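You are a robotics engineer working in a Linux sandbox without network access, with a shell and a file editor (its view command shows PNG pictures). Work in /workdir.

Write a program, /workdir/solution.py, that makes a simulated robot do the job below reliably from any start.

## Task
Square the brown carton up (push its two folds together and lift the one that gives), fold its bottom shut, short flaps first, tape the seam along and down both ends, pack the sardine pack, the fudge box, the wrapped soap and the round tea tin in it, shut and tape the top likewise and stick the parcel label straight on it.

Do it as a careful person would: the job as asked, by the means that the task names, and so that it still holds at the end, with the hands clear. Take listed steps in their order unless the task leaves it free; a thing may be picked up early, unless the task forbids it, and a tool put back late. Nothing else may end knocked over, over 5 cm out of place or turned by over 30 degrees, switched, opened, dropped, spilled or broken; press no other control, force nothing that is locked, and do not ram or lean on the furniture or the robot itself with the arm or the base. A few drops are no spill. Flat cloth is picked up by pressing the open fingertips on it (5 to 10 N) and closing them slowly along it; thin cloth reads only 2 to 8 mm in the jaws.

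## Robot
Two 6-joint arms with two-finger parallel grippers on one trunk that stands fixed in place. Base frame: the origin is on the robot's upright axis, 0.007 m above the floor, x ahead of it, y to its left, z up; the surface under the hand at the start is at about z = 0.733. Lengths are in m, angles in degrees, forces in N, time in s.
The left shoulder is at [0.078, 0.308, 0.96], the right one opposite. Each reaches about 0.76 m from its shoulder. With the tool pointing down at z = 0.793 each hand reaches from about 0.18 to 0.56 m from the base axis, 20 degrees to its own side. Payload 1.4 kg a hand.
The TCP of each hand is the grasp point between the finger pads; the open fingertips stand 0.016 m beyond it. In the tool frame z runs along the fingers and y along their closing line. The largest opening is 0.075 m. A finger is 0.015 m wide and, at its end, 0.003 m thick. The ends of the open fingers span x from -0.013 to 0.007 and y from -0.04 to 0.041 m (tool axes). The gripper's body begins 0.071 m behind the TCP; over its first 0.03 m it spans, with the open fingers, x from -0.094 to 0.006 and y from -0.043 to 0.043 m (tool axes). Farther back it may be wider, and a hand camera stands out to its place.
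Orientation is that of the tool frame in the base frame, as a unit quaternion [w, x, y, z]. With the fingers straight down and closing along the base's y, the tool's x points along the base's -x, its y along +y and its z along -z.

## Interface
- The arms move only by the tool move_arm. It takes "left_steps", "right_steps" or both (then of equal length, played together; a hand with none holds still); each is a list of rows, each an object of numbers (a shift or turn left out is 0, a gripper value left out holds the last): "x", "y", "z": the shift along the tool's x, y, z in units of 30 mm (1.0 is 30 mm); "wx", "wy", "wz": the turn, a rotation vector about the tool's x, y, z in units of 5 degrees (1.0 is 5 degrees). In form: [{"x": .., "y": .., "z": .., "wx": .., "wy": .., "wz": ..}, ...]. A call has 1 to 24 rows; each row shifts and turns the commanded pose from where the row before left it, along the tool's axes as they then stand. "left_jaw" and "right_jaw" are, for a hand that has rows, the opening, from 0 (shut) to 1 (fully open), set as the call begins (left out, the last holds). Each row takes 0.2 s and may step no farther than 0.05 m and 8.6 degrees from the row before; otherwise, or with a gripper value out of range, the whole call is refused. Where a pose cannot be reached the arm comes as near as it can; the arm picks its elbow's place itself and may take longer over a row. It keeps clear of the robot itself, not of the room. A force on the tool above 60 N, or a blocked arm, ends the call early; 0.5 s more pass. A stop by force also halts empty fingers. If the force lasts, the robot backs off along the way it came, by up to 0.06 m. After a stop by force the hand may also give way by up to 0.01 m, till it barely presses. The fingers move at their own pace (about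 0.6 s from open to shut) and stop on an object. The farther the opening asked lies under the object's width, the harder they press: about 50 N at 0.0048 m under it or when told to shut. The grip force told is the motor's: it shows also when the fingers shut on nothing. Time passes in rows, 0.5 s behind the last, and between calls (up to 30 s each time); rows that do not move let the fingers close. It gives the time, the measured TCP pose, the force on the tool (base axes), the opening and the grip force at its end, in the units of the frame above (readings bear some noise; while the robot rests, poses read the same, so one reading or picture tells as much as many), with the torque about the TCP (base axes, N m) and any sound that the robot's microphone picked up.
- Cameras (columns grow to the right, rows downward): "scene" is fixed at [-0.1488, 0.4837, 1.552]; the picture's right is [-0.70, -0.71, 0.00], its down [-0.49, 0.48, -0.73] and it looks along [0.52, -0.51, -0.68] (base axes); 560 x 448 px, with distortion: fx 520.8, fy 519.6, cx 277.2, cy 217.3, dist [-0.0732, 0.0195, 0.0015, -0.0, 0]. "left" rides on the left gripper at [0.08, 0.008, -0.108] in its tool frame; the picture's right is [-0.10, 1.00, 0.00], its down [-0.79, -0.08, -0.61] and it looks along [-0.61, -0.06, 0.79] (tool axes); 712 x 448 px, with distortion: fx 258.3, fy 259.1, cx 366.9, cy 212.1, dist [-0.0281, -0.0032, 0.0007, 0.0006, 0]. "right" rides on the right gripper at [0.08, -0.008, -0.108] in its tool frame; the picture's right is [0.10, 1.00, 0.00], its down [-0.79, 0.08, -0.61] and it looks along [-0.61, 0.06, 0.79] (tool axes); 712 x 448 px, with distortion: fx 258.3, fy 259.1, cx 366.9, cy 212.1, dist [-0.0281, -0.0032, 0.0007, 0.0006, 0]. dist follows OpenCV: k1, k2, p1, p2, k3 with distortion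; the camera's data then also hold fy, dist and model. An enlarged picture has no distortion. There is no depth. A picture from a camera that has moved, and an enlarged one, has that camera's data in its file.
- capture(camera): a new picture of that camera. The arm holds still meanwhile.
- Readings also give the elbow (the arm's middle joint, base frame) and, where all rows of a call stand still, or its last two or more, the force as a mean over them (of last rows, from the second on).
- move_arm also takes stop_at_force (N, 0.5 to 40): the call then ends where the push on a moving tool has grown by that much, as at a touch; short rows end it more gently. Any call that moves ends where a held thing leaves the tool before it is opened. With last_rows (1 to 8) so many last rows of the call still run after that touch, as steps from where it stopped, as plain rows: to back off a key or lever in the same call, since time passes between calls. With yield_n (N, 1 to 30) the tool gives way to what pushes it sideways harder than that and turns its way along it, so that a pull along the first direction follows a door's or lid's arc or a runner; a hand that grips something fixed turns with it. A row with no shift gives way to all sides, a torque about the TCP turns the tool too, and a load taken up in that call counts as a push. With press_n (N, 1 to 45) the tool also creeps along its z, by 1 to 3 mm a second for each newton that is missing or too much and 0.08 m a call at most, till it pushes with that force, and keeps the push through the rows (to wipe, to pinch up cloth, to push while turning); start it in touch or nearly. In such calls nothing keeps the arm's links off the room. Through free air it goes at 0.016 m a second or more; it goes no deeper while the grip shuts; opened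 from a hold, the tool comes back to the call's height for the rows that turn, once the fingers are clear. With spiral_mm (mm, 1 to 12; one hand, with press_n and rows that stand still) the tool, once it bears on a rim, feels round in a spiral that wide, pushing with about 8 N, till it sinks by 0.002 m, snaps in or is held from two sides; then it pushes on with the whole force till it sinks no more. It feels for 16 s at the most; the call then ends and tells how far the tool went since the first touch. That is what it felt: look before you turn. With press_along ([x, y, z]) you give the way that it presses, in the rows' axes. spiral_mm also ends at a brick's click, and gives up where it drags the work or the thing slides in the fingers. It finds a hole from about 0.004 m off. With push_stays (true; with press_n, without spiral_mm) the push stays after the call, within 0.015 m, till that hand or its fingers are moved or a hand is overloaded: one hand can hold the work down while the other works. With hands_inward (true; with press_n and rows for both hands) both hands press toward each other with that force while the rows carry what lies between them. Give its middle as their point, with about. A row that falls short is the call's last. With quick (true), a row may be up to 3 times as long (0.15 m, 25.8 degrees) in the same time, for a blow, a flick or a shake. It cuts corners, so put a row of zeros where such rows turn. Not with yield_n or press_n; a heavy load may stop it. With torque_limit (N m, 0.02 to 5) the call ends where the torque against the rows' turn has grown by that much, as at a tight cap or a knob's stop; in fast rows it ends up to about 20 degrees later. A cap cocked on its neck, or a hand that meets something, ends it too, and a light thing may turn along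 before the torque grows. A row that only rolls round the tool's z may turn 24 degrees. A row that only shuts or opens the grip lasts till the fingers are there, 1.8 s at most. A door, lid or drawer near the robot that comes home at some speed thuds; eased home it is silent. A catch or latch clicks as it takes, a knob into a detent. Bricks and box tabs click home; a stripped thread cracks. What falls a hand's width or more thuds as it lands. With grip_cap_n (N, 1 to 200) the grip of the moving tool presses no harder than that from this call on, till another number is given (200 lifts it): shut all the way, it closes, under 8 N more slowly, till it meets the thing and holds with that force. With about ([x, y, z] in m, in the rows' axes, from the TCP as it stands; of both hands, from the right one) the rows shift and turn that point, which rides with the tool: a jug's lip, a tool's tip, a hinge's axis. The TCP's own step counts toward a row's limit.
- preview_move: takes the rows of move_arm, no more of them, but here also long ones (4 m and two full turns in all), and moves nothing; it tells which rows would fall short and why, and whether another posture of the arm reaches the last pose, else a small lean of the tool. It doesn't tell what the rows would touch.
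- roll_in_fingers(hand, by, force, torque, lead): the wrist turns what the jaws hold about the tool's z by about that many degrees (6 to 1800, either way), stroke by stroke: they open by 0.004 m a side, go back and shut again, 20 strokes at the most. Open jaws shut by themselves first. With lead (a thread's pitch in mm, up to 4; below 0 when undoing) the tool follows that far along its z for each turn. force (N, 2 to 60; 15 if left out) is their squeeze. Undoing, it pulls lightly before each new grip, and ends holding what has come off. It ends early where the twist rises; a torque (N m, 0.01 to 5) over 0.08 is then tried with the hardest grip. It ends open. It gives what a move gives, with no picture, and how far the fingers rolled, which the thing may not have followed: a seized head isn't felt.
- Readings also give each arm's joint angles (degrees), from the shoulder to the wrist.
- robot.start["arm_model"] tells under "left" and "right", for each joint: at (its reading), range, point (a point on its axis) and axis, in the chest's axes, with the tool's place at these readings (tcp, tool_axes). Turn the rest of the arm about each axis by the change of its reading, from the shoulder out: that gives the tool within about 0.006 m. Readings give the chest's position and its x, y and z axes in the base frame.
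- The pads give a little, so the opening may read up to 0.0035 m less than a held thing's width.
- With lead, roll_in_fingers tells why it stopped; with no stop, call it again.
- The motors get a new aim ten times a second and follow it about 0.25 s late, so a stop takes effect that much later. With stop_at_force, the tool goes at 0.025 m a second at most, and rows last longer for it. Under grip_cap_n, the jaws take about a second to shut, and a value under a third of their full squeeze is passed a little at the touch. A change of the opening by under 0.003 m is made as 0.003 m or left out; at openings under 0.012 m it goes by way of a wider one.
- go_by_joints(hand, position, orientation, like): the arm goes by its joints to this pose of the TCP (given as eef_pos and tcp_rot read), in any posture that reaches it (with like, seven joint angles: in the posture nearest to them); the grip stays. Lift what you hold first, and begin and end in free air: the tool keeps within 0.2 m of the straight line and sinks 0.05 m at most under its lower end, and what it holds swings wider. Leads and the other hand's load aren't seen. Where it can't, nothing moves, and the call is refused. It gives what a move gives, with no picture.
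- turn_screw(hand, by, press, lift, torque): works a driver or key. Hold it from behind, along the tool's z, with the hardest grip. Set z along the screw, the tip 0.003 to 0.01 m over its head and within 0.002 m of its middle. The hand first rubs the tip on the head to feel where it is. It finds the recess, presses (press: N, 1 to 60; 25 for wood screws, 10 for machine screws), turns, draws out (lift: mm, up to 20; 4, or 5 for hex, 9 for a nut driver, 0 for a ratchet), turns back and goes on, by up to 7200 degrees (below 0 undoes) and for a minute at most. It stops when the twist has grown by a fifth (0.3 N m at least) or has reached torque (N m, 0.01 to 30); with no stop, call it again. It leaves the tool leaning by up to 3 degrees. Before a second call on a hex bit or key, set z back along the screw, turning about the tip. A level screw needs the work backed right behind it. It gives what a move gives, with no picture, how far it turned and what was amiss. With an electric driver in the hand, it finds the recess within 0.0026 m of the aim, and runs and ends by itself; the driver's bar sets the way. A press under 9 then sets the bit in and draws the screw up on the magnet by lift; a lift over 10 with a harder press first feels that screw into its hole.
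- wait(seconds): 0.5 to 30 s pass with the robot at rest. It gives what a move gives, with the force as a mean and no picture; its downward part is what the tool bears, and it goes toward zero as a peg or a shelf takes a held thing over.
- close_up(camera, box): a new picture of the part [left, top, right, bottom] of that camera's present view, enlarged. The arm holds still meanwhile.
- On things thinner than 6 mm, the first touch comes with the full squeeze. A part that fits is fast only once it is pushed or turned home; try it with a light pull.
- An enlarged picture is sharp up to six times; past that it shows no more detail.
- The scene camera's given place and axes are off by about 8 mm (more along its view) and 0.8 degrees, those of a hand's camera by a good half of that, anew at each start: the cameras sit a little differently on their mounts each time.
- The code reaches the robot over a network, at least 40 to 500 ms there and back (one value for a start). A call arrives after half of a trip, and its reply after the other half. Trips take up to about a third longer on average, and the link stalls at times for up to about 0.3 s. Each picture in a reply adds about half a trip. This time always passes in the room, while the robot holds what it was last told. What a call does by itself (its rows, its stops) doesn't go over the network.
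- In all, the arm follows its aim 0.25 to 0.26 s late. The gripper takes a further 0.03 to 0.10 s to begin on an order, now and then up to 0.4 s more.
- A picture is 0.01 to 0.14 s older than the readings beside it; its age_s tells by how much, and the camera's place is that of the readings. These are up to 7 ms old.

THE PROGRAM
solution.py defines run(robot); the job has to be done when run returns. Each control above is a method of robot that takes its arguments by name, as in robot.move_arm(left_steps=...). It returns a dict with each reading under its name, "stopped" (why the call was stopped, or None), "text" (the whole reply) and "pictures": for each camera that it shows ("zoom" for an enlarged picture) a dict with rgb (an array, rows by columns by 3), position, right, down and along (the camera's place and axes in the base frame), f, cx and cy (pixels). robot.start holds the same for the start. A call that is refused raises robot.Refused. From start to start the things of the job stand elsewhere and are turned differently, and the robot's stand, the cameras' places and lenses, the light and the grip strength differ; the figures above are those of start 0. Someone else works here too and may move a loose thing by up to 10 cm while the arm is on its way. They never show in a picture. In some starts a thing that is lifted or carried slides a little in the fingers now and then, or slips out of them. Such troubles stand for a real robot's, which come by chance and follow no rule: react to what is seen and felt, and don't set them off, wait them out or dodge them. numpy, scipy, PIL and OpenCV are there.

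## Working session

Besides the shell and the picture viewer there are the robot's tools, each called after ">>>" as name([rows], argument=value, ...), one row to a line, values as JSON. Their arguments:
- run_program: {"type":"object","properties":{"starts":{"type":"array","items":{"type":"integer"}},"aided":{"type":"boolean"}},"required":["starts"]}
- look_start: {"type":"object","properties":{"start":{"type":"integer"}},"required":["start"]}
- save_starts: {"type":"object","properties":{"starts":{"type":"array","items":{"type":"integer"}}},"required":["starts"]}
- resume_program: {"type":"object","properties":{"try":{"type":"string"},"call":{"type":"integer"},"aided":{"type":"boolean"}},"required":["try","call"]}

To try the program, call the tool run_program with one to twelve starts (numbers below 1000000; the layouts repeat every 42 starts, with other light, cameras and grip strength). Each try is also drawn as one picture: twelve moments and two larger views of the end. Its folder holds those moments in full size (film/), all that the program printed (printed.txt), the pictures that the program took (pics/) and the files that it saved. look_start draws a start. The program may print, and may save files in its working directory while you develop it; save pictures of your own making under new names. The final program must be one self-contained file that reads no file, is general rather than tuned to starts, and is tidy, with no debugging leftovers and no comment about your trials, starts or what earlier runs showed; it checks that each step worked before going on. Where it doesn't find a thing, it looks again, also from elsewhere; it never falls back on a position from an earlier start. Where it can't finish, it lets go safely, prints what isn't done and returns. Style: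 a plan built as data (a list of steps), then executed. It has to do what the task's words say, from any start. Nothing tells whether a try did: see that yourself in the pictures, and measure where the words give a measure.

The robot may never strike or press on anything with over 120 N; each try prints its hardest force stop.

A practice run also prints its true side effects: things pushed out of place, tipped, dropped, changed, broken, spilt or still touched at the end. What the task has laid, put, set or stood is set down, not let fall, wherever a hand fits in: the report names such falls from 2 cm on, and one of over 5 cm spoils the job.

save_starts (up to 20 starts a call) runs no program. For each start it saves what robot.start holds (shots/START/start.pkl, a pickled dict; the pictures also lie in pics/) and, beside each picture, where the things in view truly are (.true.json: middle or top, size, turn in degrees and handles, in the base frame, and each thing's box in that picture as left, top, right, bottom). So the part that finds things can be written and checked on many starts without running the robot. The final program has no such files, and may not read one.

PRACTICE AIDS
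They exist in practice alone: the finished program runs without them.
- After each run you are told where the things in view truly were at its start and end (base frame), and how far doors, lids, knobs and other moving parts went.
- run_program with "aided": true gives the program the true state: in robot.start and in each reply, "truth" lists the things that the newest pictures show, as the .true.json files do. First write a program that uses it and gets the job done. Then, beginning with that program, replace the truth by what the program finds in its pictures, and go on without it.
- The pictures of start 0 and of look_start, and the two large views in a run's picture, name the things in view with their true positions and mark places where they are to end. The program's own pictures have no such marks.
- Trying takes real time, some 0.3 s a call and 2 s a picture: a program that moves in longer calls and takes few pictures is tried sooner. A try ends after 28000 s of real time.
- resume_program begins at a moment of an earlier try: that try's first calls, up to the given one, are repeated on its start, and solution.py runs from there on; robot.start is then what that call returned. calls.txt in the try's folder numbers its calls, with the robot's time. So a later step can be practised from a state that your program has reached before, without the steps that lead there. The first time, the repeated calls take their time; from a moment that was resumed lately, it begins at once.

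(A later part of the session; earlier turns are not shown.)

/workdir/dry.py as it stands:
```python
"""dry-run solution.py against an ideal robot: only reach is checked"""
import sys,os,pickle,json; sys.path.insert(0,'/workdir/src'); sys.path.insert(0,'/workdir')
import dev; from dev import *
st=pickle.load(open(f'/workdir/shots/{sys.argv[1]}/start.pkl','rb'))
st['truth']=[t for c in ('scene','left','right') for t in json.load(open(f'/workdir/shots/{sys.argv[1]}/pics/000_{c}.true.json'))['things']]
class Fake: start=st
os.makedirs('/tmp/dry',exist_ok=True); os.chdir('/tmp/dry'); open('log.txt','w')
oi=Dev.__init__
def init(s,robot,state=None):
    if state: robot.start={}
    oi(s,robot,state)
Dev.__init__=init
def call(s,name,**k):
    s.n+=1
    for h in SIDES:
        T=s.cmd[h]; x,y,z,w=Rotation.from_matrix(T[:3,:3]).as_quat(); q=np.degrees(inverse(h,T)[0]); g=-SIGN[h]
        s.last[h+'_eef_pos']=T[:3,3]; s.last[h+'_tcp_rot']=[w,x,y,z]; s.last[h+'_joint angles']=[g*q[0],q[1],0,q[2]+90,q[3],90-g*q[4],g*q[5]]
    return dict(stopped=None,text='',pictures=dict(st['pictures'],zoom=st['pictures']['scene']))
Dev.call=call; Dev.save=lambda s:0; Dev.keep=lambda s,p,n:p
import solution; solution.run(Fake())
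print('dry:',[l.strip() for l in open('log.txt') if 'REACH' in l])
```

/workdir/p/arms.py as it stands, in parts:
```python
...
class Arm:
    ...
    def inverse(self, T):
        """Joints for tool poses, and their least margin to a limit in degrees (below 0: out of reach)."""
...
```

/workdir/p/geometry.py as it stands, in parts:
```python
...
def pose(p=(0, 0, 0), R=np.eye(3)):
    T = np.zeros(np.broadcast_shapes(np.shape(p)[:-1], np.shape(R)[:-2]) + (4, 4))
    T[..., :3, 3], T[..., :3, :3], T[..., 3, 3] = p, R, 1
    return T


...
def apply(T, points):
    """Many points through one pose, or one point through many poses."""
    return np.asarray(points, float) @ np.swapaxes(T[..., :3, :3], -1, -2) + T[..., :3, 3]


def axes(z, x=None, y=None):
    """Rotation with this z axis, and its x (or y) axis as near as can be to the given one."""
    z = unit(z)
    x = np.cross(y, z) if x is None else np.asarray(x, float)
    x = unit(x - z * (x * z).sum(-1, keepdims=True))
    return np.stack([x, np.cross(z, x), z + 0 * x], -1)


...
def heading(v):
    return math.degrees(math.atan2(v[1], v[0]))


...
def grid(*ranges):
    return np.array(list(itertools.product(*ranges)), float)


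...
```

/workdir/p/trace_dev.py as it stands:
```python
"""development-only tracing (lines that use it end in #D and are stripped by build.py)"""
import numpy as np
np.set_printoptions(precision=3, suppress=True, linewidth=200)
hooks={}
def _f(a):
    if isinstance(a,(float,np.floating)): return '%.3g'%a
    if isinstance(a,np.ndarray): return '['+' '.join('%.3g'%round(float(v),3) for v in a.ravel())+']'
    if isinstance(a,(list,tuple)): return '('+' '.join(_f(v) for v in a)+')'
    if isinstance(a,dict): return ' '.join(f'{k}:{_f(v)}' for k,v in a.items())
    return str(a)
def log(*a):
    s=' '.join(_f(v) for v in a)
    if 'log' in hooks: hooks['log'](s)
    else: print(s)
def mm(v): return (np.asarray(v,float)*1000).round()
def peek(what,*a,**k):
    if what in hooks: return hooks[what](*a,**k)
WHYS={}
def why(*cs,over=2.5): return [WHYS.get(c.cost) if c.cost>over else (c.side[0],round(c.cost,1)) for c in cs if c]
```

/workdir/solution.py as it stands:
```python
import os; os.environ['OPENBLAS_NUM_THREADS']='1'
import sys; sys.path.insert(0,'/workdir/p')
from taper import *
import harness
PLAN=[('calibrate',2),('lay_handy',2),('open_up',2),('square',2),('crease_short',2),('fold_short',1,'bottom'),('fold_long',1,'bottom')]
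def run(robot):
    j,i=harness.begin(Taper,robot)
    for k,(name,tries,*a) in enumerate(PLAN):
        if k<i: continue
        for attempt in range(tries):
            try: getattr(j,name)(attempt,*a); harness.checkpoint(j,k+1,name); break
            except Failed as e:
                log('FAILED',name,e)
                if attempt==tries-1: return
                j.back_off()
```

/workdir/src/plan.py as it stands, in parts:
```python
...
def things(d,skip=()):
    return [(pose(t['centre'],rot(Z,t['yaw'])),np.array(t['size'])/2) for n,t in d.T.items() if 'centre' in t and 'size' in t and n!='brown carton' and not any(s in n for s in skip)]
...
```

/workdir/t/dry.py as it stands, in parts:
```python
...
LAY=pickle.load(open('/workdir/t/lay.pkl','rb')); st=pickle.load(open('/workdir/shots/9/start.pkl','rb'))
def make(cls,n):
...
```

```bash
cd /workdir
cat src/tp.py | cut -c1-260; cat runs/040_start9/solution.py | cut -c1-260
```

```text
from plan import *
class Taper:
    def __init__(s,d,B=None,end=-1):
        s.d=d; B=carton(d)[0] if B is None else B; s.GT=d.GT; s.RO=inv(s.GT)[:3,3]; s.COM=apply(inv(s.GT),[-0.115,0.045,0])
        s.t=unit(B[:3,0]*[1,1,0]); s.l=np.cross(Z,s.t); s.top=apply(B,[0,0,0.0545*end]); s.off=np.zeros(3)
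    def at(s,u,h,al,F=(0,0)): return loads('right',pose(s.top+s.off+u*s.t+h*Z,rot(s.l,-al)@axes(s.l,-Z))@s.GT,[(4*Z,s.COM),(F[0]*s.t+F[1]*Z,s.RO)])
    def mv(s,u,h,al,F=(0,0),v=0.08,**k):
        d=s.d; d.move(right=s.at(u,h,al,F),v=v,**k); s.tell((u,h,al,F))
    def tell(s,tag):
        d=s.d; p=apply(d.pose('right'),s.RO)-s.top; G=d.pose('right')@inv(s.GT); f=felt(d,'right',s.RO); A=np.array([s.t,s.l,Z])
        g=d.T['blue tape gun']; e=np.array(g['centre'])-apply(G,[-.1405,.0495,0]); e2=np.array(g.get('handles',[[0,0,0]])[0])-apply(G,[-.234,.0326,0])
        log(tag,'roller',(A@p*1000).round(),'al',round(math.degrees(math.atan2(G[:3,0]@s.t,-G[2,0]))),'F',(A@f).round(1),'true+',(A@(2.5*e-1.5*e2)*1000).round(),'box',(A@(apply(carton(d)[0],[0,0,-.0545])-s.top)*1000).round())
def putback(d,look=True):
    g=pickle.load(open('/workdir/runs/034_start9/st131.pkl','rb'))['T']['blue tape gun']
    G=pose(g['centre'],rot(Z,g['yaw']))@pose([0.1405,-0.0495,0])
    GT=d.GT; T=G@pose([-.195,.031,0],rot(Z,3))@pose([.195,-.031,0])@GT; COM=apply(inv(GT),[-0.115,0.045,0])
    L=lambda h,w=5:loads('right',pose(h*Z)@T,[(w*Z,COM)])
    d.move(right=L(0.08),joint=True); d.move(right=L(0.0,2),v=0.05); d.move(right=L(0.0,0),v=0.05); d.jaw('right',0.7,3); d.move(right=L(0.08,0))
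    B,c,f=carton(d); p=apply(B,[-0.122,0,-0.02]); W=d.W
    go(d,'right',view(d,'right',p-0.16*B[:3,0]+0.12*Z-0.04*B[:3,1],p,boxes=W+plates(B,c,f)),W,plates(B,c,f)); d.cap('right')
def squeeze(d,Bs,F=12,op=0.075,ats=((0,0,0.015),)):
    B,c,f=carton(d); G={}; touch=[plates(b,c,f) for b in Bs]
    for k in SIDES: G[k]=rigid(d,k,Bs,wall_grips(k,ats),d.W,touch,opening=op,other=False,prefer=1.0*(1+SIGN[k]*wall_grips(k,ats)[:,0,2]))
    out=lambda b,k,s:b@pose(SIGN[k]*s*X)@G[k]
    for k in SIDES: go(d,k,out(B,k,0.05),d.W,plates(B,c,f),jaw=op/0.075); jsettle(d,k,out(B,k,0.02),2)
    servo(d,{k:out(B,k,-0.002) for k in SIDES}); state(d,'touch')
    P=lambda b:{k:push(k,b@G[k],-SIGN[k]*F*b[:3,0]) for k in SIDES}
    for b in Bs:
        d.move(**P(b),v=0.08,w=25); Bn=state(d)[0]; log('    want',(b[:3,3]*1000).round(),b[:3,2].round(2),'tips',[(apply(inv(Bn)@d.pose(k),TIP)*1000).round() for k in SIDES],[felt(d,k).round() for k in SIDES])
    d.move(**{k:[out(Bs[-1],k,0),out(Bs[-1],k,0.04)] for k in SIDES},v=0.06); state(d,'free')
def roll(d,B,goal,n=6,lift=0.02):
    Bs=[B]
    for u in np.linspace(0,1,n+1):
        b=blend(B,goal,u); low=apply(b,[[0,y,z] for y in (-.09,.09) for z in (-.055,.136)])[:,2].min(); b[2,3]+=d.zt+lift-low; Bs.append(b)
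    return Bs+[pose(-lift*Z)@b]
def hang(d,at,path,F=9):
    """path: list of (shift of the pivot, yaw)"""
    B,c,f=carton(d); R={}; p0=apply(B,[0,*at]); ax=B[:3,0]
    pt=lambda k,s,y,o=0:p0+s+rot(Z,y)@ax*SIGN[k]*(0.124+o)
    for k in SIDES:
        R[k]=choose(d,k,[pt(k,s,y) for s,y in path],d.W,[plates(pose(p0+s,rot(Z,y))@pose(-p0)@B,c,f) for s,y in path],prefer=2*(0.7+SIGN[k]*ANY_TURN[:,:,2]@ax)**2)
        go(d,k,tip(pt(k,0,0,0.05),R[k]),d.W,plates(B,c,f),jaw=0); jsettle(d,k,tip(pt(k,0,0,0.02),R[k]),2)
    servo(d,{k:tip(pt(k,0,0),R[k]) for k in SIDES}); state(d,'touch')
    for s,y in path:
        d.move(**{k:push(k,tip(pt(k,s,y),R[k]),-SIGN[k]*F*rot(Z,y)@ax) for k in SIDES},v=0.05); Bn=state(d)[0]
        log('     tips',[(apply(inv(Bn)@d.pose(k),TIP)*1000).round() for k in SIDES],[felt(d,k).round() for k in SIDES])
    d.move(**{k:[tip(pt(k,s,y,o),R[k]) for o in (0,0.04)] for k in SIDES},v=0.06); state(d,'free')
import sys; sys.path.insert(0,'/workdir/src')
from tp import *
def run(robot):
    g=pickle.load(open('/workdir/runs/034_start9/st131.pkl','rb'))['T']['blue tape gun']
    d=Dev(robot,'039_start9/st193.pkl'); zt=d.zt; W=d.W; B,c,f=state(d)
    G=pose(g['centre'],rot(Z,g['yaw']))@pose([0.1405,-0.0495,0]); log(g)
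    GT=d.GT; T=G@pose([-.195,.031,0],rot(Z,3))@pose([.195,-.031,0])@GT; COM=apply(inv(GT),[-0.115,0.045,0])
    L=lambda h,w=5:loads('right',pose(h*Z)@T,[(w*Z,COM)])
    d.move(right=L(0.08),joint=True); d.move(right=L(0.0,2),v=0.05); log(d.T['blue tape gun']); d.move(right=L(0.0,0),v=0.05); d.jaw('right',0.7,3); d.move(right=L(0.08,0)); log(d.T['blue tape gun'])
    p=apply(B,[-0.122,0,-0.02])
    go(d,'right',view(d,'right',p-0.16*B[:3,0]+0.12*Z-0.04*B[:3,1],p,boxes=W+plates(B,c,f)),W,plates(B,c,f)); d.cap('right'); state(d)
```

```bash
cd /workdir && for r in 036 037 038 039 041; do echo "=== $r"; tail -n +3 runs/${r}_start9/solution.py | cut -c1-330; done; cut -c1-170 runs/041_start9/log.txt | head -70
```

```text
=== 036
def run(robot):
    d=Dev(robot,'035_start9/st150.pkl'); zt=d.zt; W=d.W; P=[0.41,-0.17,0.9]; g=Taper(d); mv=g.mv
    d.move(right=g.at(-0.26,0.05,10),joint=True)
    mv(-0.18,-0.02,10); mv(-0.16,-0.05,10); d.zoom(P,0.3); d.cap('left'); d.cap('right'); log(d.T['blue tape gun'])
    mv(-0.135,-0.055,10,(4,0)); mv(-0.135,-0.03,10,(4,0)); mv(-0.135,-0.005,10,(4,0)); mv(-0.131,0.009,5,(3,-3)); mv(-0.12,0.013,0,(0,-7)); mv(-0.08,0.013,0,(0,-7)); d.zoom(P,0.2); mv(-0.03,0.013,0,(0,-7)); d.zoom(P,0.2); d.cap('left'); d.cap('right')
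=== 037
def run(robot):
    d=Dev(robot,'036_start9/st161.pkl'); zt=d.zt; W=d.W; P=[0.41,-0.17,0.9]; g=Taper(d); mv=g.mv; g.off=0.024*Z
    mv(-0.131,0.009,5,(3,-3)); mv(-0.125,0.013,5,(2,-4));  mv(-0.11,0.013,0,(1,-5)); mv(-0.08,0.013,0,(1,-6)); mv(-0.05,0.013,0,(1,-6)); mv(-0.02,0.013,0,(1,-6)); d.zoom(P,0.2); mv(0.01,0.013,0,(1,-6)); d.zoom(P,0.2); d.cap('left')
    log([ (k,v) for k,v in d.T.items() if 'tape' in k])
=== 038
def run(robot):
    d=Dev(robot,'036_start9/st161.pkl'); zt=d.zt; W=d.W; P=[0.41,-0.17,0.9]; g=Taper(d); mv=g.mv; g.off=0.024*Z-0.02*g.l
    def look(): d.zoombox('left',[290,130,500,262])
    mv(-0.131,0.009,5,(3,-3)); mv(-0.125,0.013,5,(2,-4));  mv(-0.11,0.013,0,(1,-5)); look(); g.off=0.02*Z-0.025*g.l; mv(-0.08,0.013,0,(1,-6)); mv(-0.05,0.013,0,(1,-6)); look(); mv(-0.02,0.013,0,(1,-6)); mv(0.01,0.013,0,(1,-6)); d.zoom(P,0.15); look()
=== 039
def run(robot):
    d=Dev(robot,'038_start9/st172.pkl'); zt=d.zt; W=d.W; P=[0.39,-0.14,0.9]; g=Taper(d); mv=g.mv; g.off=0.02*Z-0.025*g.l
    d.move(left=pose(0.06*Z)@d.H); state(d,'left up'); d.call('wait',seconds=10); state(d)
    H=pose(0.04*g.t)@d.H; d.move(left=pose(0.03*Z)@H); d.move(left=push('left',H,-16*Z)); state(d)
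    mv(0.04,0.013,0,(1,-6)); g.off=0.02*Z-0.018*g.l
    mv(-0.05,0.013,0,(-1,-6)); mv(-0.09,0.013,0,(-1,-6)); mv(-0.11,0.013,5,(-1,-5)); d.zoom(P,0.18)
    mv(-0.125,0.013,10,(-1,-5)); mv(-0.135,0.0,10,(2,-3)); mv(-0.135,-0.03,10,(4,-2)); mv(-0.135,-0.06,10,(4,-2)); mv(-0.135,-0.08,10,(4,-2)); mv(-0.15,-0.07,10); mv(-0.17,-0.07,10); mv(-0.19,-0.07,10); mv(-0.22,-0.07,10);  mv(-0.3,0.0,10)
    d.move(left=pose(0.09*Z)@H); state(d); d.zoom(P,0.18)
=== 041
def run(robot):
    d=Dev(robot,'036_start9/st157.pkl'); g=Taper(d); mv=g.mv; g.off=0.02*Z-0.016*g.l
    mv(-0.16,-0.075,12)
    for h in np.arange(-75,-4,10): mv(-0.135,h/1000,12,(5.5,0))
    mv(-0.135,-0.005,12,(2.5,0)); mv(-0.135,0.005,10,(2,0)); mv(-0.128,0.013,8,(1,0)); g.off=0.02*Z-0.022*g.l; mv(-0.118,0.013,5,(0.5,-6))
    for u in np.arange(-110,-60,10): mv(u/1000,0.013,5,(0.7,-6))
    for u in np.arange(-60,20,10): g.off+=0.004*g.l; mv(u/1000,0.013,5,(0.7,-6))
    mv(0.01,0.02,5); mv(0.01,0.03,5); mv(0.01,0.04,5); mv(0.01,0.06,5); mv(-0.22,0.06,5); mv(-0.28,0.0,5); putback(d)
(-0.16, -0.075, 12, (0, 0)) roller [-156.   -7.  -66.] al 12 F [ 0.6  1.  -5.6] true+ [-1.  9.  2.] box [0. 0. 0.]
(-0.135, np.float64(-0.075), 12, (5.5, 0)) roller [-132.  -13.  -69.] al 14 F [-5.1  2.1 -3.2] true+ [-5.  9. -1.] box [ 0. -0.  0.]
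(-0.135, np.float64(-0.065), 12, (5.5, 0)) roller [-132.  -13.  -68.] al 14 F [-5.1  0.6 -5.2] true+ [-5.  9. -1.] box [ 0. -0.  0.]
(-0.135, np.float64(-0.055), 12, (5.5, 0)) roller [-132.  -14.  -61.] al 14 F [-4.9 -0.5 -6.5] true+ [-4.  9. -2.] box [ 0. -0.  0.]
  call 162 move_arm None ['heard: rip']
(-0.135, np.float64(-0.045), 12, (5.5, 0)) roller [-132.  -13.  -51.] al 14 F [-4.8 -0.4 -6.6] true+ [-6.  6. -2.] box [ 0.  0. -0.]
(-0.135, np.float64(-0.035), 12, (5.5, 0)) roller [-132.  -13.  -41.] al 14 F [-4.8 -0.3 -6.6] true+ [-5.  8.  1.] box [0. 0. 0.]
  call 164 move_arm None ['heard: rip']
(-0.135, np.float64(-0.025), 12, (5.5, 0)) roller [-131.  -14.  -29.] al 14 F [-4.6 -0.5 -6.7] true+ [-6. 10. -1.] box [1. 0. 0.]
  call 165 move_arm None ['heard: rip']
(-0.135, np.float64(-0.015), 12, (5.5, 0)) roller [-131.  -13.  -18.] al 14 F [-4.6 -0.4 -6.7] true+ [-5.  8. -1.] box [ 1. -0.  0.]
(-0.135, np.float64(-0.005), 12, (5.5, 0)) roller [-130.  -14.   -6.] al 14 F [-4.6 -0.3 -6.6] true+ [-5. 10. -1.] box [ 2. -0.  0.]
(-0.135, -0.005, 12, (2.5, 0)) roller [-132.  -13.   -6.] al 14 F [-1.6 -0.4 -6.6] true+ [-4.  9. -1.] box [ 2. -0.  0.]
(-0.135, 0.005, 10, (2, 0)) roller [-132.  -17.   -0.] al 12 F [-1.2 -1.3 -7. ] true+ [-2.  9. -2.] box [ 1. -0.  0.]
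(-0.128, 0.013, 8, (1, 0)) roller [-119.  -20.   16.] al 10 F [ 0.7 -2.6 -7.2] true+ [-2. 10. -2.] box [ 0. -1. -0.]
  call 170 move_arm None ['heard: rip']
(-0.118, 0.013, 5, (0.5, -6)) roller [-109.  -16.   11.] al 8 F [ 0.4 -0.4 -0.7] true+ [-1.  7. -1.] box [ 0. -1. -0.]
(np.float64(-0.11), 0.013, 5, (0.7, -6)) roller [-105.  -16.   11.] al 7 F [ 0.2 -1.  -1.7] true+ [-1. 10. -1.] box [ 0. -1. -0.]
  call 172 move_arm None ['heard: rip']
(np.float64(-0.1), 0.013, 5, (0.7, -6)) roller [-96. -16.  11.] al 7 F [ 0.  -1.1 -1.7] true+ [-1. 10. -1.] box [ 0. -1. -0.]
(np.float64(-0.09), 0.013, 5, (0.7, -6)) roller [-87. -16.  11.] al 7 F [-0.2 -0.8 -1.3] true+ [-2.  8. -1.] box [ 0. -1. -0.]
  call 174 move_arm None ['heard: rip']
(np.float64(-0.08), 0.013, 5, (0.7, -6)) roller [-78. -16.  11.] al 6 F [-0.1 -1.1 -1.6] true+ [-3. 10.  1.] box [ 0. -1. -0.]
(np.float64(-0.07), 0.013, 5, (0.7, -6)) roller [-68. -17.  12.] al 6 F [-0.  -1.5 -2. ] true+ [-2. 10.  1.] box [ 0. -1. -0.]
(np.float64(-0.06), 0.013, 5, (0.7, -6)) roller [-60. -15.  12.] al 6 F [ 0.2 -2.3 -2.9] true+ [-2.  9.  0.] box [ 0. -1. -0.]
  call 177 move_arm None ['heard: rip']
(np.float64(-0.05), 0.013, 5, (0.7, -6)) roller [-50. -11.  13.] al 6 F [ 0.1 -2.3 -2.7] true+ [-4. 11.  0.] box [ 0. -1. -0.]
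(np.float64(-0.04), 0.013, 5, (0.7, -6)) roller [-41.  -6.  13.] al 6 F [ 0.  -2.  -2.5] true+ [-3. 10. -2.] box [ 0. -1. -0.]
  call 179 move_arm None ['heard: rip']
(np.float64(-0.03), 0.013, 5, (0.7, -6)) roller [-31.  -2.  14.] al 6 F [-0.  -1.9 -2.3] true+ [-3. 11. -2.] box [ 0. -1. -0.]
(np.float64(-0.02), 0.013, 5, (0.7, -6)) roller [-21.   0.  14.] al 5 F [ 0.1 -2.8 -3.1] true+ [-4. 10. -2.] box [ 0. -1. -0.]
(np.float64(-0.01), 0.013, 5, (0.7, -6)) roller [-11.   4.  15.] al 5 F [-0.  -2.5 -2.6] true+ [-4. 10. -2.] box [ 0. -1. -0.]
(np.float64(0.0), 0.013, 5, (0.7, -6)) roller [-2.  9. 14.] al 5 F [-0.2 -2.2 -2.2] true+ [-4. 11. -2.] box [ 0. -1. -0.]
(np.float64(0.01), 0.013, 5, (0.7, -6)) roller [ 9. 13. 15.] al 5 F [ 0.  -2.6 -2.7] true+ [-4. 11. -2.] box [ 0. -1. -0.]
(0.01, 0.02, 5, (0, 0)) roller [ 8. 12. 17.] al 5 F [  1.3  -5.5 -12.8] true+ [-4. 11. -2.] box [ 0. -1. -0.]
(0.01, 0.03, 5, (0, 0)) roller [ 5.  5. 33.] al 5 F [  0.8  -6.  -11.7] true+ [-4. 11. -2.] box [ 0. -1. -0.]
(0.01, 0.04, 5, (0, 0)) roller [ 5.  4. 47.] al 4 F [  0.7  -5.8 -11. ] true+ [-5. 11. -2.] box [ 0. -1. -0.]
(0.01, 0.06, 5, (0, 0)) roller [ 4.  3. 70.] al 4 F [  0.7  -6.  -10.7] true+ [-4. 13. -4.] box [ 0. -1. -0.]
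  call 188 move_arm None ['heard: snap']
(-0.22, 0.06, 5, (0, 0)) roller [-224.    7.   73.] al 4 F [  0.4  -4.9 -11. ] true+ [ 3.  4. -1.] box [ 0. -1. -0.]
(-0.28, 0.0, 5, (0, 0)) roller [-269.   17.    6.] al 7 F [  1.6  -2.2 -10.8] true+ [ 3.  5. -0.] box [ 0. -1. -0.]
   view right -1.0 [-17.  42.  -4.  89.  55. 114.]
   route right cost 0.5 0.72 [0. 0.]
  OUT OF REACH 195 right -1.4 [-17.  42.  -4.  89.  55. 114.]
```

```bash
cd /workdir && cat p/sight.py
```

```text
from arms import *

# ---------------------------------------------------------------- seeing

# Hue, its tolerance, and the least and the greatest saturation, in log colour ratios against the picture's grey.
COLOURS = {"card": (54, 27, 0.17, 0.68), "tape": (52, 22, 0.55, 1.5), "yellow": (81, 13, 0.65, 3.0),
           "orange": (61, 15, 0.55, 2.0), "blue": (-136, 22, 0.3, 2.0), "purple": (-57, 17, 0.3, 2.0),
           "pink": (-13, 24, 0.2, 0.9), "green": (138, 20, 0.25, 2.0)}


def prism(sides):
    """Face normals, the ends of the edges and the faces beside them, for a prism round the unit cylinder."""
    ring = rot(Z, np.arange(sides) * 360 / sides)
    tips = ring @ [1, math.tan(math.pi / sides), 0]
    edges = [((tips[i] - Z, tips[i] + Z), (i, (i + 1) % sides)) for i in range(sides)]
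    edges += [((tips[i - 1] + s * Z, tips[i] + s * Z), (i, sides + (s < 0))) for i in range(sides) for s in (1, -1)]
    return np.vstack([ring @ X, Z, -Z]), np.array([e[0] for e in edges]), np.array([e[1] for e in edges])


PRISMS = {sides: prism(sides) for sides in (4, 24)}


def cast(eye, rays, solids):
    """For each ray: how many of its lengths off it meets a solid, and that face's normal."""
    depth, normal = np.full(len(rays), 1e3), np.zeros((len(rays), 3))
    for solid in solids:
        faces = PRISMS[solid.sides][0] / solid.half @ solid.pose[:3, :3].T
        slope = rays @ faces.T + 1e-9
        t = (1 - faces @ (eye - solid.pose[:3, 3])) / slope
        entry = np.where(slope < 0, t, -1)
        first = entry.max(1)
        hit = (first > 0) & (first < np.where(slope > 0, t, 1e3).min(1)) & (first < depth)
        depth[hit], normal[hit] = first[hit], unit(faces)[entry[hit].argmax(1)]
    return depth, normal


class View:
    """A picture without distortion, its camera's pose, and the nudges by which that pose may be off."""

    def __init__(self, picture, eye, doubt, lumps=(), grey=None):
        self.eye, self.doubt, self.shares = eye, doubt, {}
        self.focal = np.array([picture["f"], picture.get("fy", picture["f"])])
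        self.middle = np.array([picture["cx"], picture["cy"]])
        self.rgb = np.ascontiguousarray(picture["rgb"])
        self.clear = np.pad(np.ones(np.array(self.rgb.shape[:2]) - 6, np.float32), 3)
        if picture.get("dist") is not None:
            lens = np.vstack([np.c_[np.diag(self.focal), self.middle], Z])
            self.rgb, self.clear = (cv2.undistort(a, lens, np.array(picture["dist"], float)) for a in (self.rgb, self.clear))
        logs = np.log(cv2.GaussianBlur(self.rgb.astype(np.float32), (0, 0), 0.8) + 6)
        self.tones = logs @ np.float32([[1, 0, 1 / 3], [-1, 1, 1 / 3], [0, -1, 1 / 3]])
        self.grey = self.find_grey() if grey is None else grey
        self.tones -= np.float32([*self.grey, np.median(self.tones[::4, ::4, 2])])
        self.slopes = [cv2.Sobel(self.tones, -1, *way, scale=1 / 8) for way in ((1, 0), (0, 1))]
        ring = (rot(Z, np.arange(0, 360, 30)) @ X)
        for centres, radii in lumps:
            ahead = apply(inv(eye), centres)[:, 2] > radii + 0.005
            if ahead.any():
                across = axes(centres[ahead] - eye[:3, 3], eye[:3, 0] + 0.01 * eye[:3, 1])
                rim = centres[ahead, None] + radii[ahead, None, None] * (ring @ np.swapaxes(across, 1, 2))
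                cv2.fillConvexPoly(self.clear, cv2.convexHull(self.project(rim.reshape(-1, 3)).astype(np.int32)), 0)

    def find_grey(self):
        tones = self.tones[::4, ::4].reshape(-1, 3)
        tints, grey = tones[tones[:, 2] > 3.2, :2], np.array([0.03, 0.08])
        for width in (0.12, 0.1, 0.08, 0.07, 0.06, 0.06):
            weight = np.exp(-((tints - grey) ** 2).sum(1) / (2 * width ** 2)) + 1e-12
            grey = weight @ tints / weight.sum()
        return grey

    def share(self, colour):
        """How well each pixel goes with a colour, from 0 to 1."""
        if colour not in self.shares:
            a, b, light = cv2.split(self.tones)
            depth = np.hypot(a, b) + 1e-3
            if colour == "white":
                share = np.clip((light - 0.15) / 0.25, 0, 1) * np.exp(-(depth / 0.2) ** 4)
            elif colour == "dark":
                share = np.clip((-0.25 - light) / 0.3, 0, 1) * np.exp(-(depth / 0.4) ** 4)
            else:
                hue, width, least, most = COLOURS[colour]
                off = wrap(np.degrees(np.arctan2(b, a)) - hue) / width
                share = np.exp(-off ** 4 - 0.7 * (least / depth) ** 4 - 0.7 * (depth / most) ** 8)
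            self.shares[colour] = share.astype(np.float32)
        return self.shares[colour]

    def project(self, points, eye=None):
        local = apply(inv(self.eye if eye is None else eye), points)
        return local[..., :2] / np.maximum(local[..., 2:], 0.01) * self.focal + self.middle

    def rays(self, pixels, eye=None):
        flat = (pixels - self.middle) / self.focal
        return np.c_[flat, np.ones(len(flat))] @ (self.eye if eye is None else eye)[:3, :3].T


def sample(image, pixels):
    """The image's values at a table of pixel places; 0 outside it."""
    return cv2.remap(image, np.clip(pixels, -9, 9999).astype(np.float32), None, cv2.INTER_LINEAR)


def outline(view, eye, solids, blockers, spacing):
    """Points on the solids' edges in sight: place, solid, outward way in the picture, and whether the rest lies behind."""
    found = []
    for n, solid in enumerate(solids):
        normals, ends, beside = PRISMS[solid.sides]
        facing = (normals @ (apply(inv(solid.pose), eye[:3, 3]) / solid.half) > 1)[beside].sum(1)
        sharp = (facing == 2) & (min(solid.half) > 0.004) & ((solid.sides == 4) | (beside[:, 1] >= solid.sides))
        pick = np.flatnonzero((facing == 1) | sharp)
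        a, b = np.swapaxes(apply(solid.pose, ends[pick] * solid.half), 0, 1)
        counts = np.maximum(np.linalg.norm(b - a, axis=1) / spacing + 0.3, solid.sides > 4).astype(int)
        if solid.colour and counts.any():
            edge = np.repeat(np.arange(len(pick)), counts)
            along = np.concatenate([(np.arange(c) + 0.5) / max(c, 1) for c in counts])[:, None]
            found.append(np.c_[a[edge] + along * (b - a)[edge], unit(b - a)[edge], np.full(len(edge), n), sharp[pick][edge]])
    found = np.concatenate(found + [np.zeros((0, 8))])
    points, owner, inner = found[:, :3], found[:, 6].astype(int), found[:, 7] > 0
    pixels = view.project(points, eye)
    way = unit(view.project(points + 1e-3 * found[:, 3:6], eye) - pixels)[:, ::-1] * [1, -1]
    middles = np.array([s.pose[:3, 3] for s in solids])[owner]
    way *= np.sign((way * (pixels - view.project(0.99 * points + 0.01 * middles, eye))).sum(1))[:, None]
    rays = points - eye[:3, 3]
    seen = (apply(inv(eye), points)[:, 2] > 0.05) & (cast(eye[:3, 3], unit(rays), solids + blockers)[0] > np.linalg.norm(rays, axis=1) - 0.0015)
    if len(points):
        seen &= sample(view.clear, pixels[:, None] + np.array([[-4], [0], [4]]) * way[:, None]).min(1) > 0.9
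    points, owner, inner, pixels, way = (a[seen] for a in (points, owner, inner, pixels, way))
    step = way * np.maximum(1.5, view.focal[0] * 0.003 / np.linalg.norm(points - eye[:3, 3], axis=1))[:, None]
    beyond = view.rays(pixels + step, eye)
    depth, normal = cast(eye[:3, 3], beyond, [s for s in solids if s.colour])
    alike = (normal * cast(eye[:3, 3], view.rays(pixels - step, eye), solids)[1]).sum(1) > 0.93
    flush = alike & (np.abs(((eye[:3, 3] + depth[:, None] * beyond - points) * normal).sum(1)) < 0.002)
    return points[~flush], owner[~flush], way[~flush], (inner | (depth < 10))[~flush]


def edges_near(view, pixels, way, inner, colours, span):
    """The four likeliest edges across each point: how many pixels off they lie, and how likely they are."""
    steps = np.arange(-span - 4, span + 5)
    line = pixels[:, None] + steps[:, None] * way[:, None]
    side = (way[:, ::-1] * [1, -1])[:, None]
    gx, gy = (sum(sample(g, line + k * side) for k in (-2.5, 0, 2.5)) / 3 for g in view.slopes)
    across = np.linalg.norm(gx * way[:, None, :1] + gy * way[:, None, 1:], axis=2)
    along = np.linalg.norm(gx * side[..., :1] + gy * side[..., 1:], axis=2)
    share = np.zeros_like(across)
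    for colour in set(colours):
        share[colours == colour] = sample(view.share(colour), line[colours == colour])
    inside, outside = np.maximum(share[:, :-8], share[:, 2:-6]), np.minimum(share[:, 8:], share[:, 6:-2])
    before, at, after = across[:, 3:-5], across[:, 4:-4], across[:, 5:-3]
    crisp = np.maximum(at - 1.5 * along[:, 4:-4] - 0.004, 0)
    weight = crisp / (crisp + 0.012) * ((at > before) & (at >= after)) * sample(view.clear, line[:, 4:-4])
    weight *= np.where(inner[:, None], 0.7 * np.maximum(inside, outside) * (0.5 + 0.5 * np.minimum(inside, outside)),
                       (0.1 + 0.9 * inside) * (1 - 0.6 * outside))
    place = steps[4:-4] + np.clip(0.5 * (after - before) / np.maximum(2 * at - before - after, 1e-6), -0.5, 0.5)
    best = np.argsort(-weight * (1 - 0.3 * np.abs(steps[4:-4]) / span), axis=1)[:, :4]
    return np.take_along_axis(place, best, 1), np.take_along_axis(weight, best, 1)


Fit = namedtuple("Fit", "values spread match count eyes grasp proof")


def fit(views, build, guess, spread, blockers=(), spacing=0.012, spans=(30, 12, 6, 4)):
    """Set the values of a model, build(values) -> solids, so that its edges lie on those in the views.

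    Gives the values, their spread, the share of the edge points that were found, their number,
    the cameras' poses as corrected, for each camera how firmly its picture fixes that pose,
    and for each solid by how much its edges that were found outweigh those that were not."""
    guess, spread, size = np.array(guess, float), np.array(spread, float), len(guess)
    z, chance = np.zeros(size + 6 * len(views)), np.random.default_rng(0)
    own = [slice(size + 6 * k, size + 6 * k + 6) for k in range(len(views))]
    for span in spans:
        values = guess + spread * z[:size]
        solids = build(values)
        shapes = np.array([[s.pose[:3] * [*s.half, 1] for s in model]
                           for model in [solids] + [build(values + 0.01 * step) for step in np.diag(spread)]])
        back = np.linalg.inv(shapes[0, :, :, :3])
        rows = []
        for view, part in zip(views, own):
            eye = view.eye @ nudge(view.doubt @ z[part])
            points, owner, way, inner = outline(view, eye, solids, list(blockers), spacing)
            if len(points):
                pixels, J = view.project(points, eye), np.zeros((len(points), len(z)))
                local = np.c_[np.einsum("nij,nj->ni", back[owner], points - shapes[0, owner, :, 3]), np.ones(len(points))]
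                J[:, :size] = 100 * ((view.project(np.einsum("pnij,nj->pni", shapes[1:, owner], local), eye) - pixels) * way).sum(2).T
                J[:, part] = np.transpose([100 * ((view.project(points, eye @ nudge(0.01 * v)) - pixels) * way).sum(1) for v in view.doubt.T])
                colours = np.array([s.colour or "" for s in solids])[owner]
                grain = np.hypot(0.7, 0.001 * view.focal[0] / apply(inv(eye), points)[:, 2])
                rows.append((J, *edges_near(view, pixels, way, inner, colours, int(span * max(1, np.median(grain)))), grain, inner, owner))
        if not rows:
            return Fit(guess, spread, 0.0, 0, [view.eye for view in views], [np.zeros((6, 6))] * len(views), np.zeros(len(solids)))
        J, place, weight, grain, inner, owner = (np.concatenate(column) for column in zip(*rows))
        J, place = J / grain[:, None], place / grain[:, None]
        tries = 1 if span < 10 else 16
        steps = chance.normal(size=(tries, len(z))) * np.minimum(1, 0.3 * span / (np.abs(J).max(0) + 1e-9))
        steps[:2] = 0
        widest = span * np.resize([0.4, 0.15], tries)[:, None]
        for level in np.linspace(1, 0, 4 + span // 3):
            width = 1.2 * np.maximum(widest / 1.2, 1) ** level
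            miss = place - (steps @ J.T)[..., None]
            belief = weight * np.exp(-0.5 * (miss / width[..., None]) ** 2)
            total = belief.sum(2) + 1e-9
            trust = 0.25 * total / (total + 0.15) / width ** 2
            H = (J.T * trust[:, None]) @ J + np.eye(len(z))
            pull = (trust * (belief * miss).sum(2) / total) @ J - z - steps
            steps = steps + np.linalg.solve(H, pull[..., None])[..., 0]
        hit = (weight * np.exp(-0.5 * ((place - (steps @ J.T)[..., None]) / 2) ** 2)).max(2)
        best = np.argmax(hit.sum(1) - ((z + steps) ** 2).sum(1))
        z = z + steps[best]
    grasp = [np.linalg.inv(v.doubt).T @ (H[best, p, p] - np.eye(6)) @ np.linalg.inv(v.doubt) for v, p in zip(views, own)]
    return Fit(guess + spread * z[:size], spread * np.sqrt(np.diag(np.linalg.inv(H[best]))[:size]),
               hit[best].sum() / (1 - 0.6 * inner).sum(), len(J), [v.eye @ nudge(v.doubt @ z[p]) for v, p in zip(views, own)], grasp,
               np.bincount(owner, hit[best] - 0.35 * (1 - 0.6 * inner), len(solids)))


def likely_places(views, solids, area, yaws, count):
    """The shifts and turns on the table that best cover the solids' colours; area is (x0, x1, y0, y1)."""
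    cell, chance = 0.01, np.random.default_rng(0)
    solids = [solid for solid in solids if solid.colour]
    sizes = np.array([np.prod(np.sort(solid.half)[1:]) ** 0.5 for solid in solids])
    probes = []
    for solid in (solids[n] for n in chance.choice(len(solids), 60, p=sizes / sizes.sum())):
        probes.append((apply(solid.pose, chance.uniform(-0.85, 0.85, 3) * solid.half), solid.colour, 1.0))
        ray = probes[-1][0] + np.outer(np.arange(0, 0.6, 0.004), rot(Z, chance.uniform(0, 360)) @ X)
        probes.append((ray[np.argmax(np.min([distance(ray, s) for s in solids], 0) > 0.025)], solid.colour, -0.7))
    rim = int(np.abs([p[:2] for p, _, _ in probes]).max() * 1.42 / cell) + 2
    xs, ys = (np.arange(low - rim * cell, high + rim * cell, cell) for low, high in (area[:2], area[2:]))
    layers, scores = {}, np.zeros((len(yaws), len(xs) - 2 * rim, len(ys) - 2 * rim), np.float32)
    for point, colour, weight in probes:
        key = colour, round(point[2] / 0.02) * 0.02
        if key not in layers:
            cells = np.stack(np.broadcast_arrays(xs[:, None], ys, key[1]), -1)
            seen = [(sample(v.clear, pixels), sample(v.share(colour), pixels)) for v in views for pixels in [v.project(cells)]]
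            layers[key] = sum(clear * share for clear, share in seen) / (0.5 + sum(clear for clear, _ in seen))
        for score, (i, j) in zip(scores, np.round((rot(Z, yaws) @ point)[:, :2] / cell).astype(int) + rim):
            score += weight * layers[key][i:i + score.shape[0], j:j + score.shape[1]]
    places = []
    for _ in range(count):
        k, i, j = np.unravel_index(scores.argmax(), scores.shape)
        places.append(pose([xs[i + rim], ys[j + rim], 0], rot(Z, yaws[k])))
        scores[np.abs(wrap(yaws - yaws[k])) < 25, max(0, i - 4):i + 5, max(0, j - 4):j + 5] = -99
    return places


def coverage(views, eyes, solids, blockers):
    """How well the solids' faces in sight show their colours, from 0 to 1."""
    total, count = 0.0, 1.0
    for solid in solids:
        points = apply(solid.pose, grid(*[(-0.6, 0, 0.6) if h > 0.004 else [0] for h in solid.half]) * solid.half)
        others = [s for s in solids if s is not solid] + list(blockers)
        for view, eye in zip(views, eyes) if solid.colour else ():
            pixels, rays = view.project(points, eye)[None], points - eye[:3, 3]
            seen = sample(view.clear, pixels)[0] * (cast(eye[:3, 3], rays, others)[0] >= cast(eye[:3, 3], rays, [solid])[0])
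            total, count = total + seen @ sample(view.share(solid.colour), pixels)[0], count + seen.sum()
    return total / count
```

```bash
cd /workdir && cat t/tv.py; cat > t/d3.py <<'E'
from dry import *
from taper import *
import trace_dev
trace_dev.hooks['log']=lambda s: None
for n in LAY:
    j=make(Taper,n); G=j.things['tape gun'].pose; out=[]
    tau,tw,ln=grid(range(14,34,3),(-6,0,6),(-0,)).T
    grips=pose([-.195,.031,-.004],rot(Z,tw)@rot(Y,-tau)@axes(-Z,X))
    for yaw in (0,10,20,30,40,50,60):
        P=G@pose(ROLL,rot(Z,yaw))@pose(-ROLL)@grips
        out.append(round(j.arms['right'].inverse(P)[1][(tw==0)&(tau==23)].max()))
    B=pose([-.195,.031,-.004],rot(Y,-np.arange(-30,41,10))@axes(-Z,-X))
    print(n,mm(apply(G,ROLL)[:2]),round(heading(G[:3,0])),out,'B',j.arms['right'].inverse(G@B)[1].round(),np.degrees(j.arms['right'].inverse(G@grips[10])[0]).round())
E
cd t && OPENBLAS_NUM_THREADS=1 python3 d3.py
```

```text
from dry import *
sheet([topview(LAY[n][1],tag=str(n),S=330) for n in sorted(LAY)][:12],3)
print(sorted(LAY))
0 [ 516. -639.] 17 [10, 0, -20, -38, -56, -72, -87] B [-49. -38. -27. -16.  -6.   4.  13.  20.] [-56.  67. -31.  47.  22. 108.]
1 [ 327. -653.] 5 [21, 32, 29, 12, -4, -19, -32] B [14. 25. 33. 40. 46. 47. 44. 42.] [-79.  46.   9.  33.  23.  97.]
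2 [ 341. -661.] -17 [-6, 6, 17, 28, 28, 10, -7] B [-5. 15. 29. 42. 53. 65. 62. 54.] [-75.  35.  31.  11.  19. 124.]
3 [ 404. -773.] 9 [-6, -26, -45, -62, -79, -93, -106] B [-54. -45. -36. -28. -21. -15. -10.  -5.] [-73.  88. -76.  75.  23.  98.]
5 [ 399. -687.] 9 [17, 17, -3, -21, -37, -53, -66] B [-21. -11.  -1.   9.  17.  25.  31.  37.] [-71.  58. -15.  43.  23. 101.]
6 [ 538. -595.] -7 [-25, -12, 0, 12, 1, -18, -37] B [-51. -35. -18.  -1.  17.  35.  53.  65.] [-46.  44.  13.  15.  14. 143.]
7 [ 370. -729.] 7 [20, 3, -15, -33, -50, -64, -77] B [-27. -17.  -8.   0.   8.  14.  20.  24.] [-76.  65. -27.  50.  23.  98.]
8 [ 348. -653.] 6 [19, 30, 25, 8, -9, -24, -37] B [ 8. 19. 29. 37. 43. 49. 46. 44.] [-76.  46.   6.  34.  23.  99.]
10 [ 588. -565.] 1 [-22, -10, 2, 1, -18, -38, -56] B [-65. -50. -33. -16.   2.  19.  36.  52.] [-41.  51.   0.  21.  15. 140.]
11 [ 593. -533.] 16 [-7, 5, 2, -18, -37, -55, -72] B [-59. -45. -31. -16.  -1.  13.  26.  39.] [-41.  58. -11.  31.  19. 125.]
16 [ 470. -638.] -8 [-15, -2, 9, 20, 2, -17, -35] B [-35. -20.  -4.  12.  29.  45.  61.  60.] [-58.  45.  15.  15.  17. 133.]
18 [ 484. -541.] -2 [-18, -5, 7, 18, 29, 10, -8] B [-15.  -2.  18.  35.  50.  63.  65.  56.] [-49.  34.  31.   9.  16. 136.]
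9 [ 568. -504.] 27 [6, 17, -1, -20, -38, -55, -70] B [-40. -28. -16.  -4.   8.  19.  29.  38.] [-42.  57. -13.  37.  21. 112.]
```

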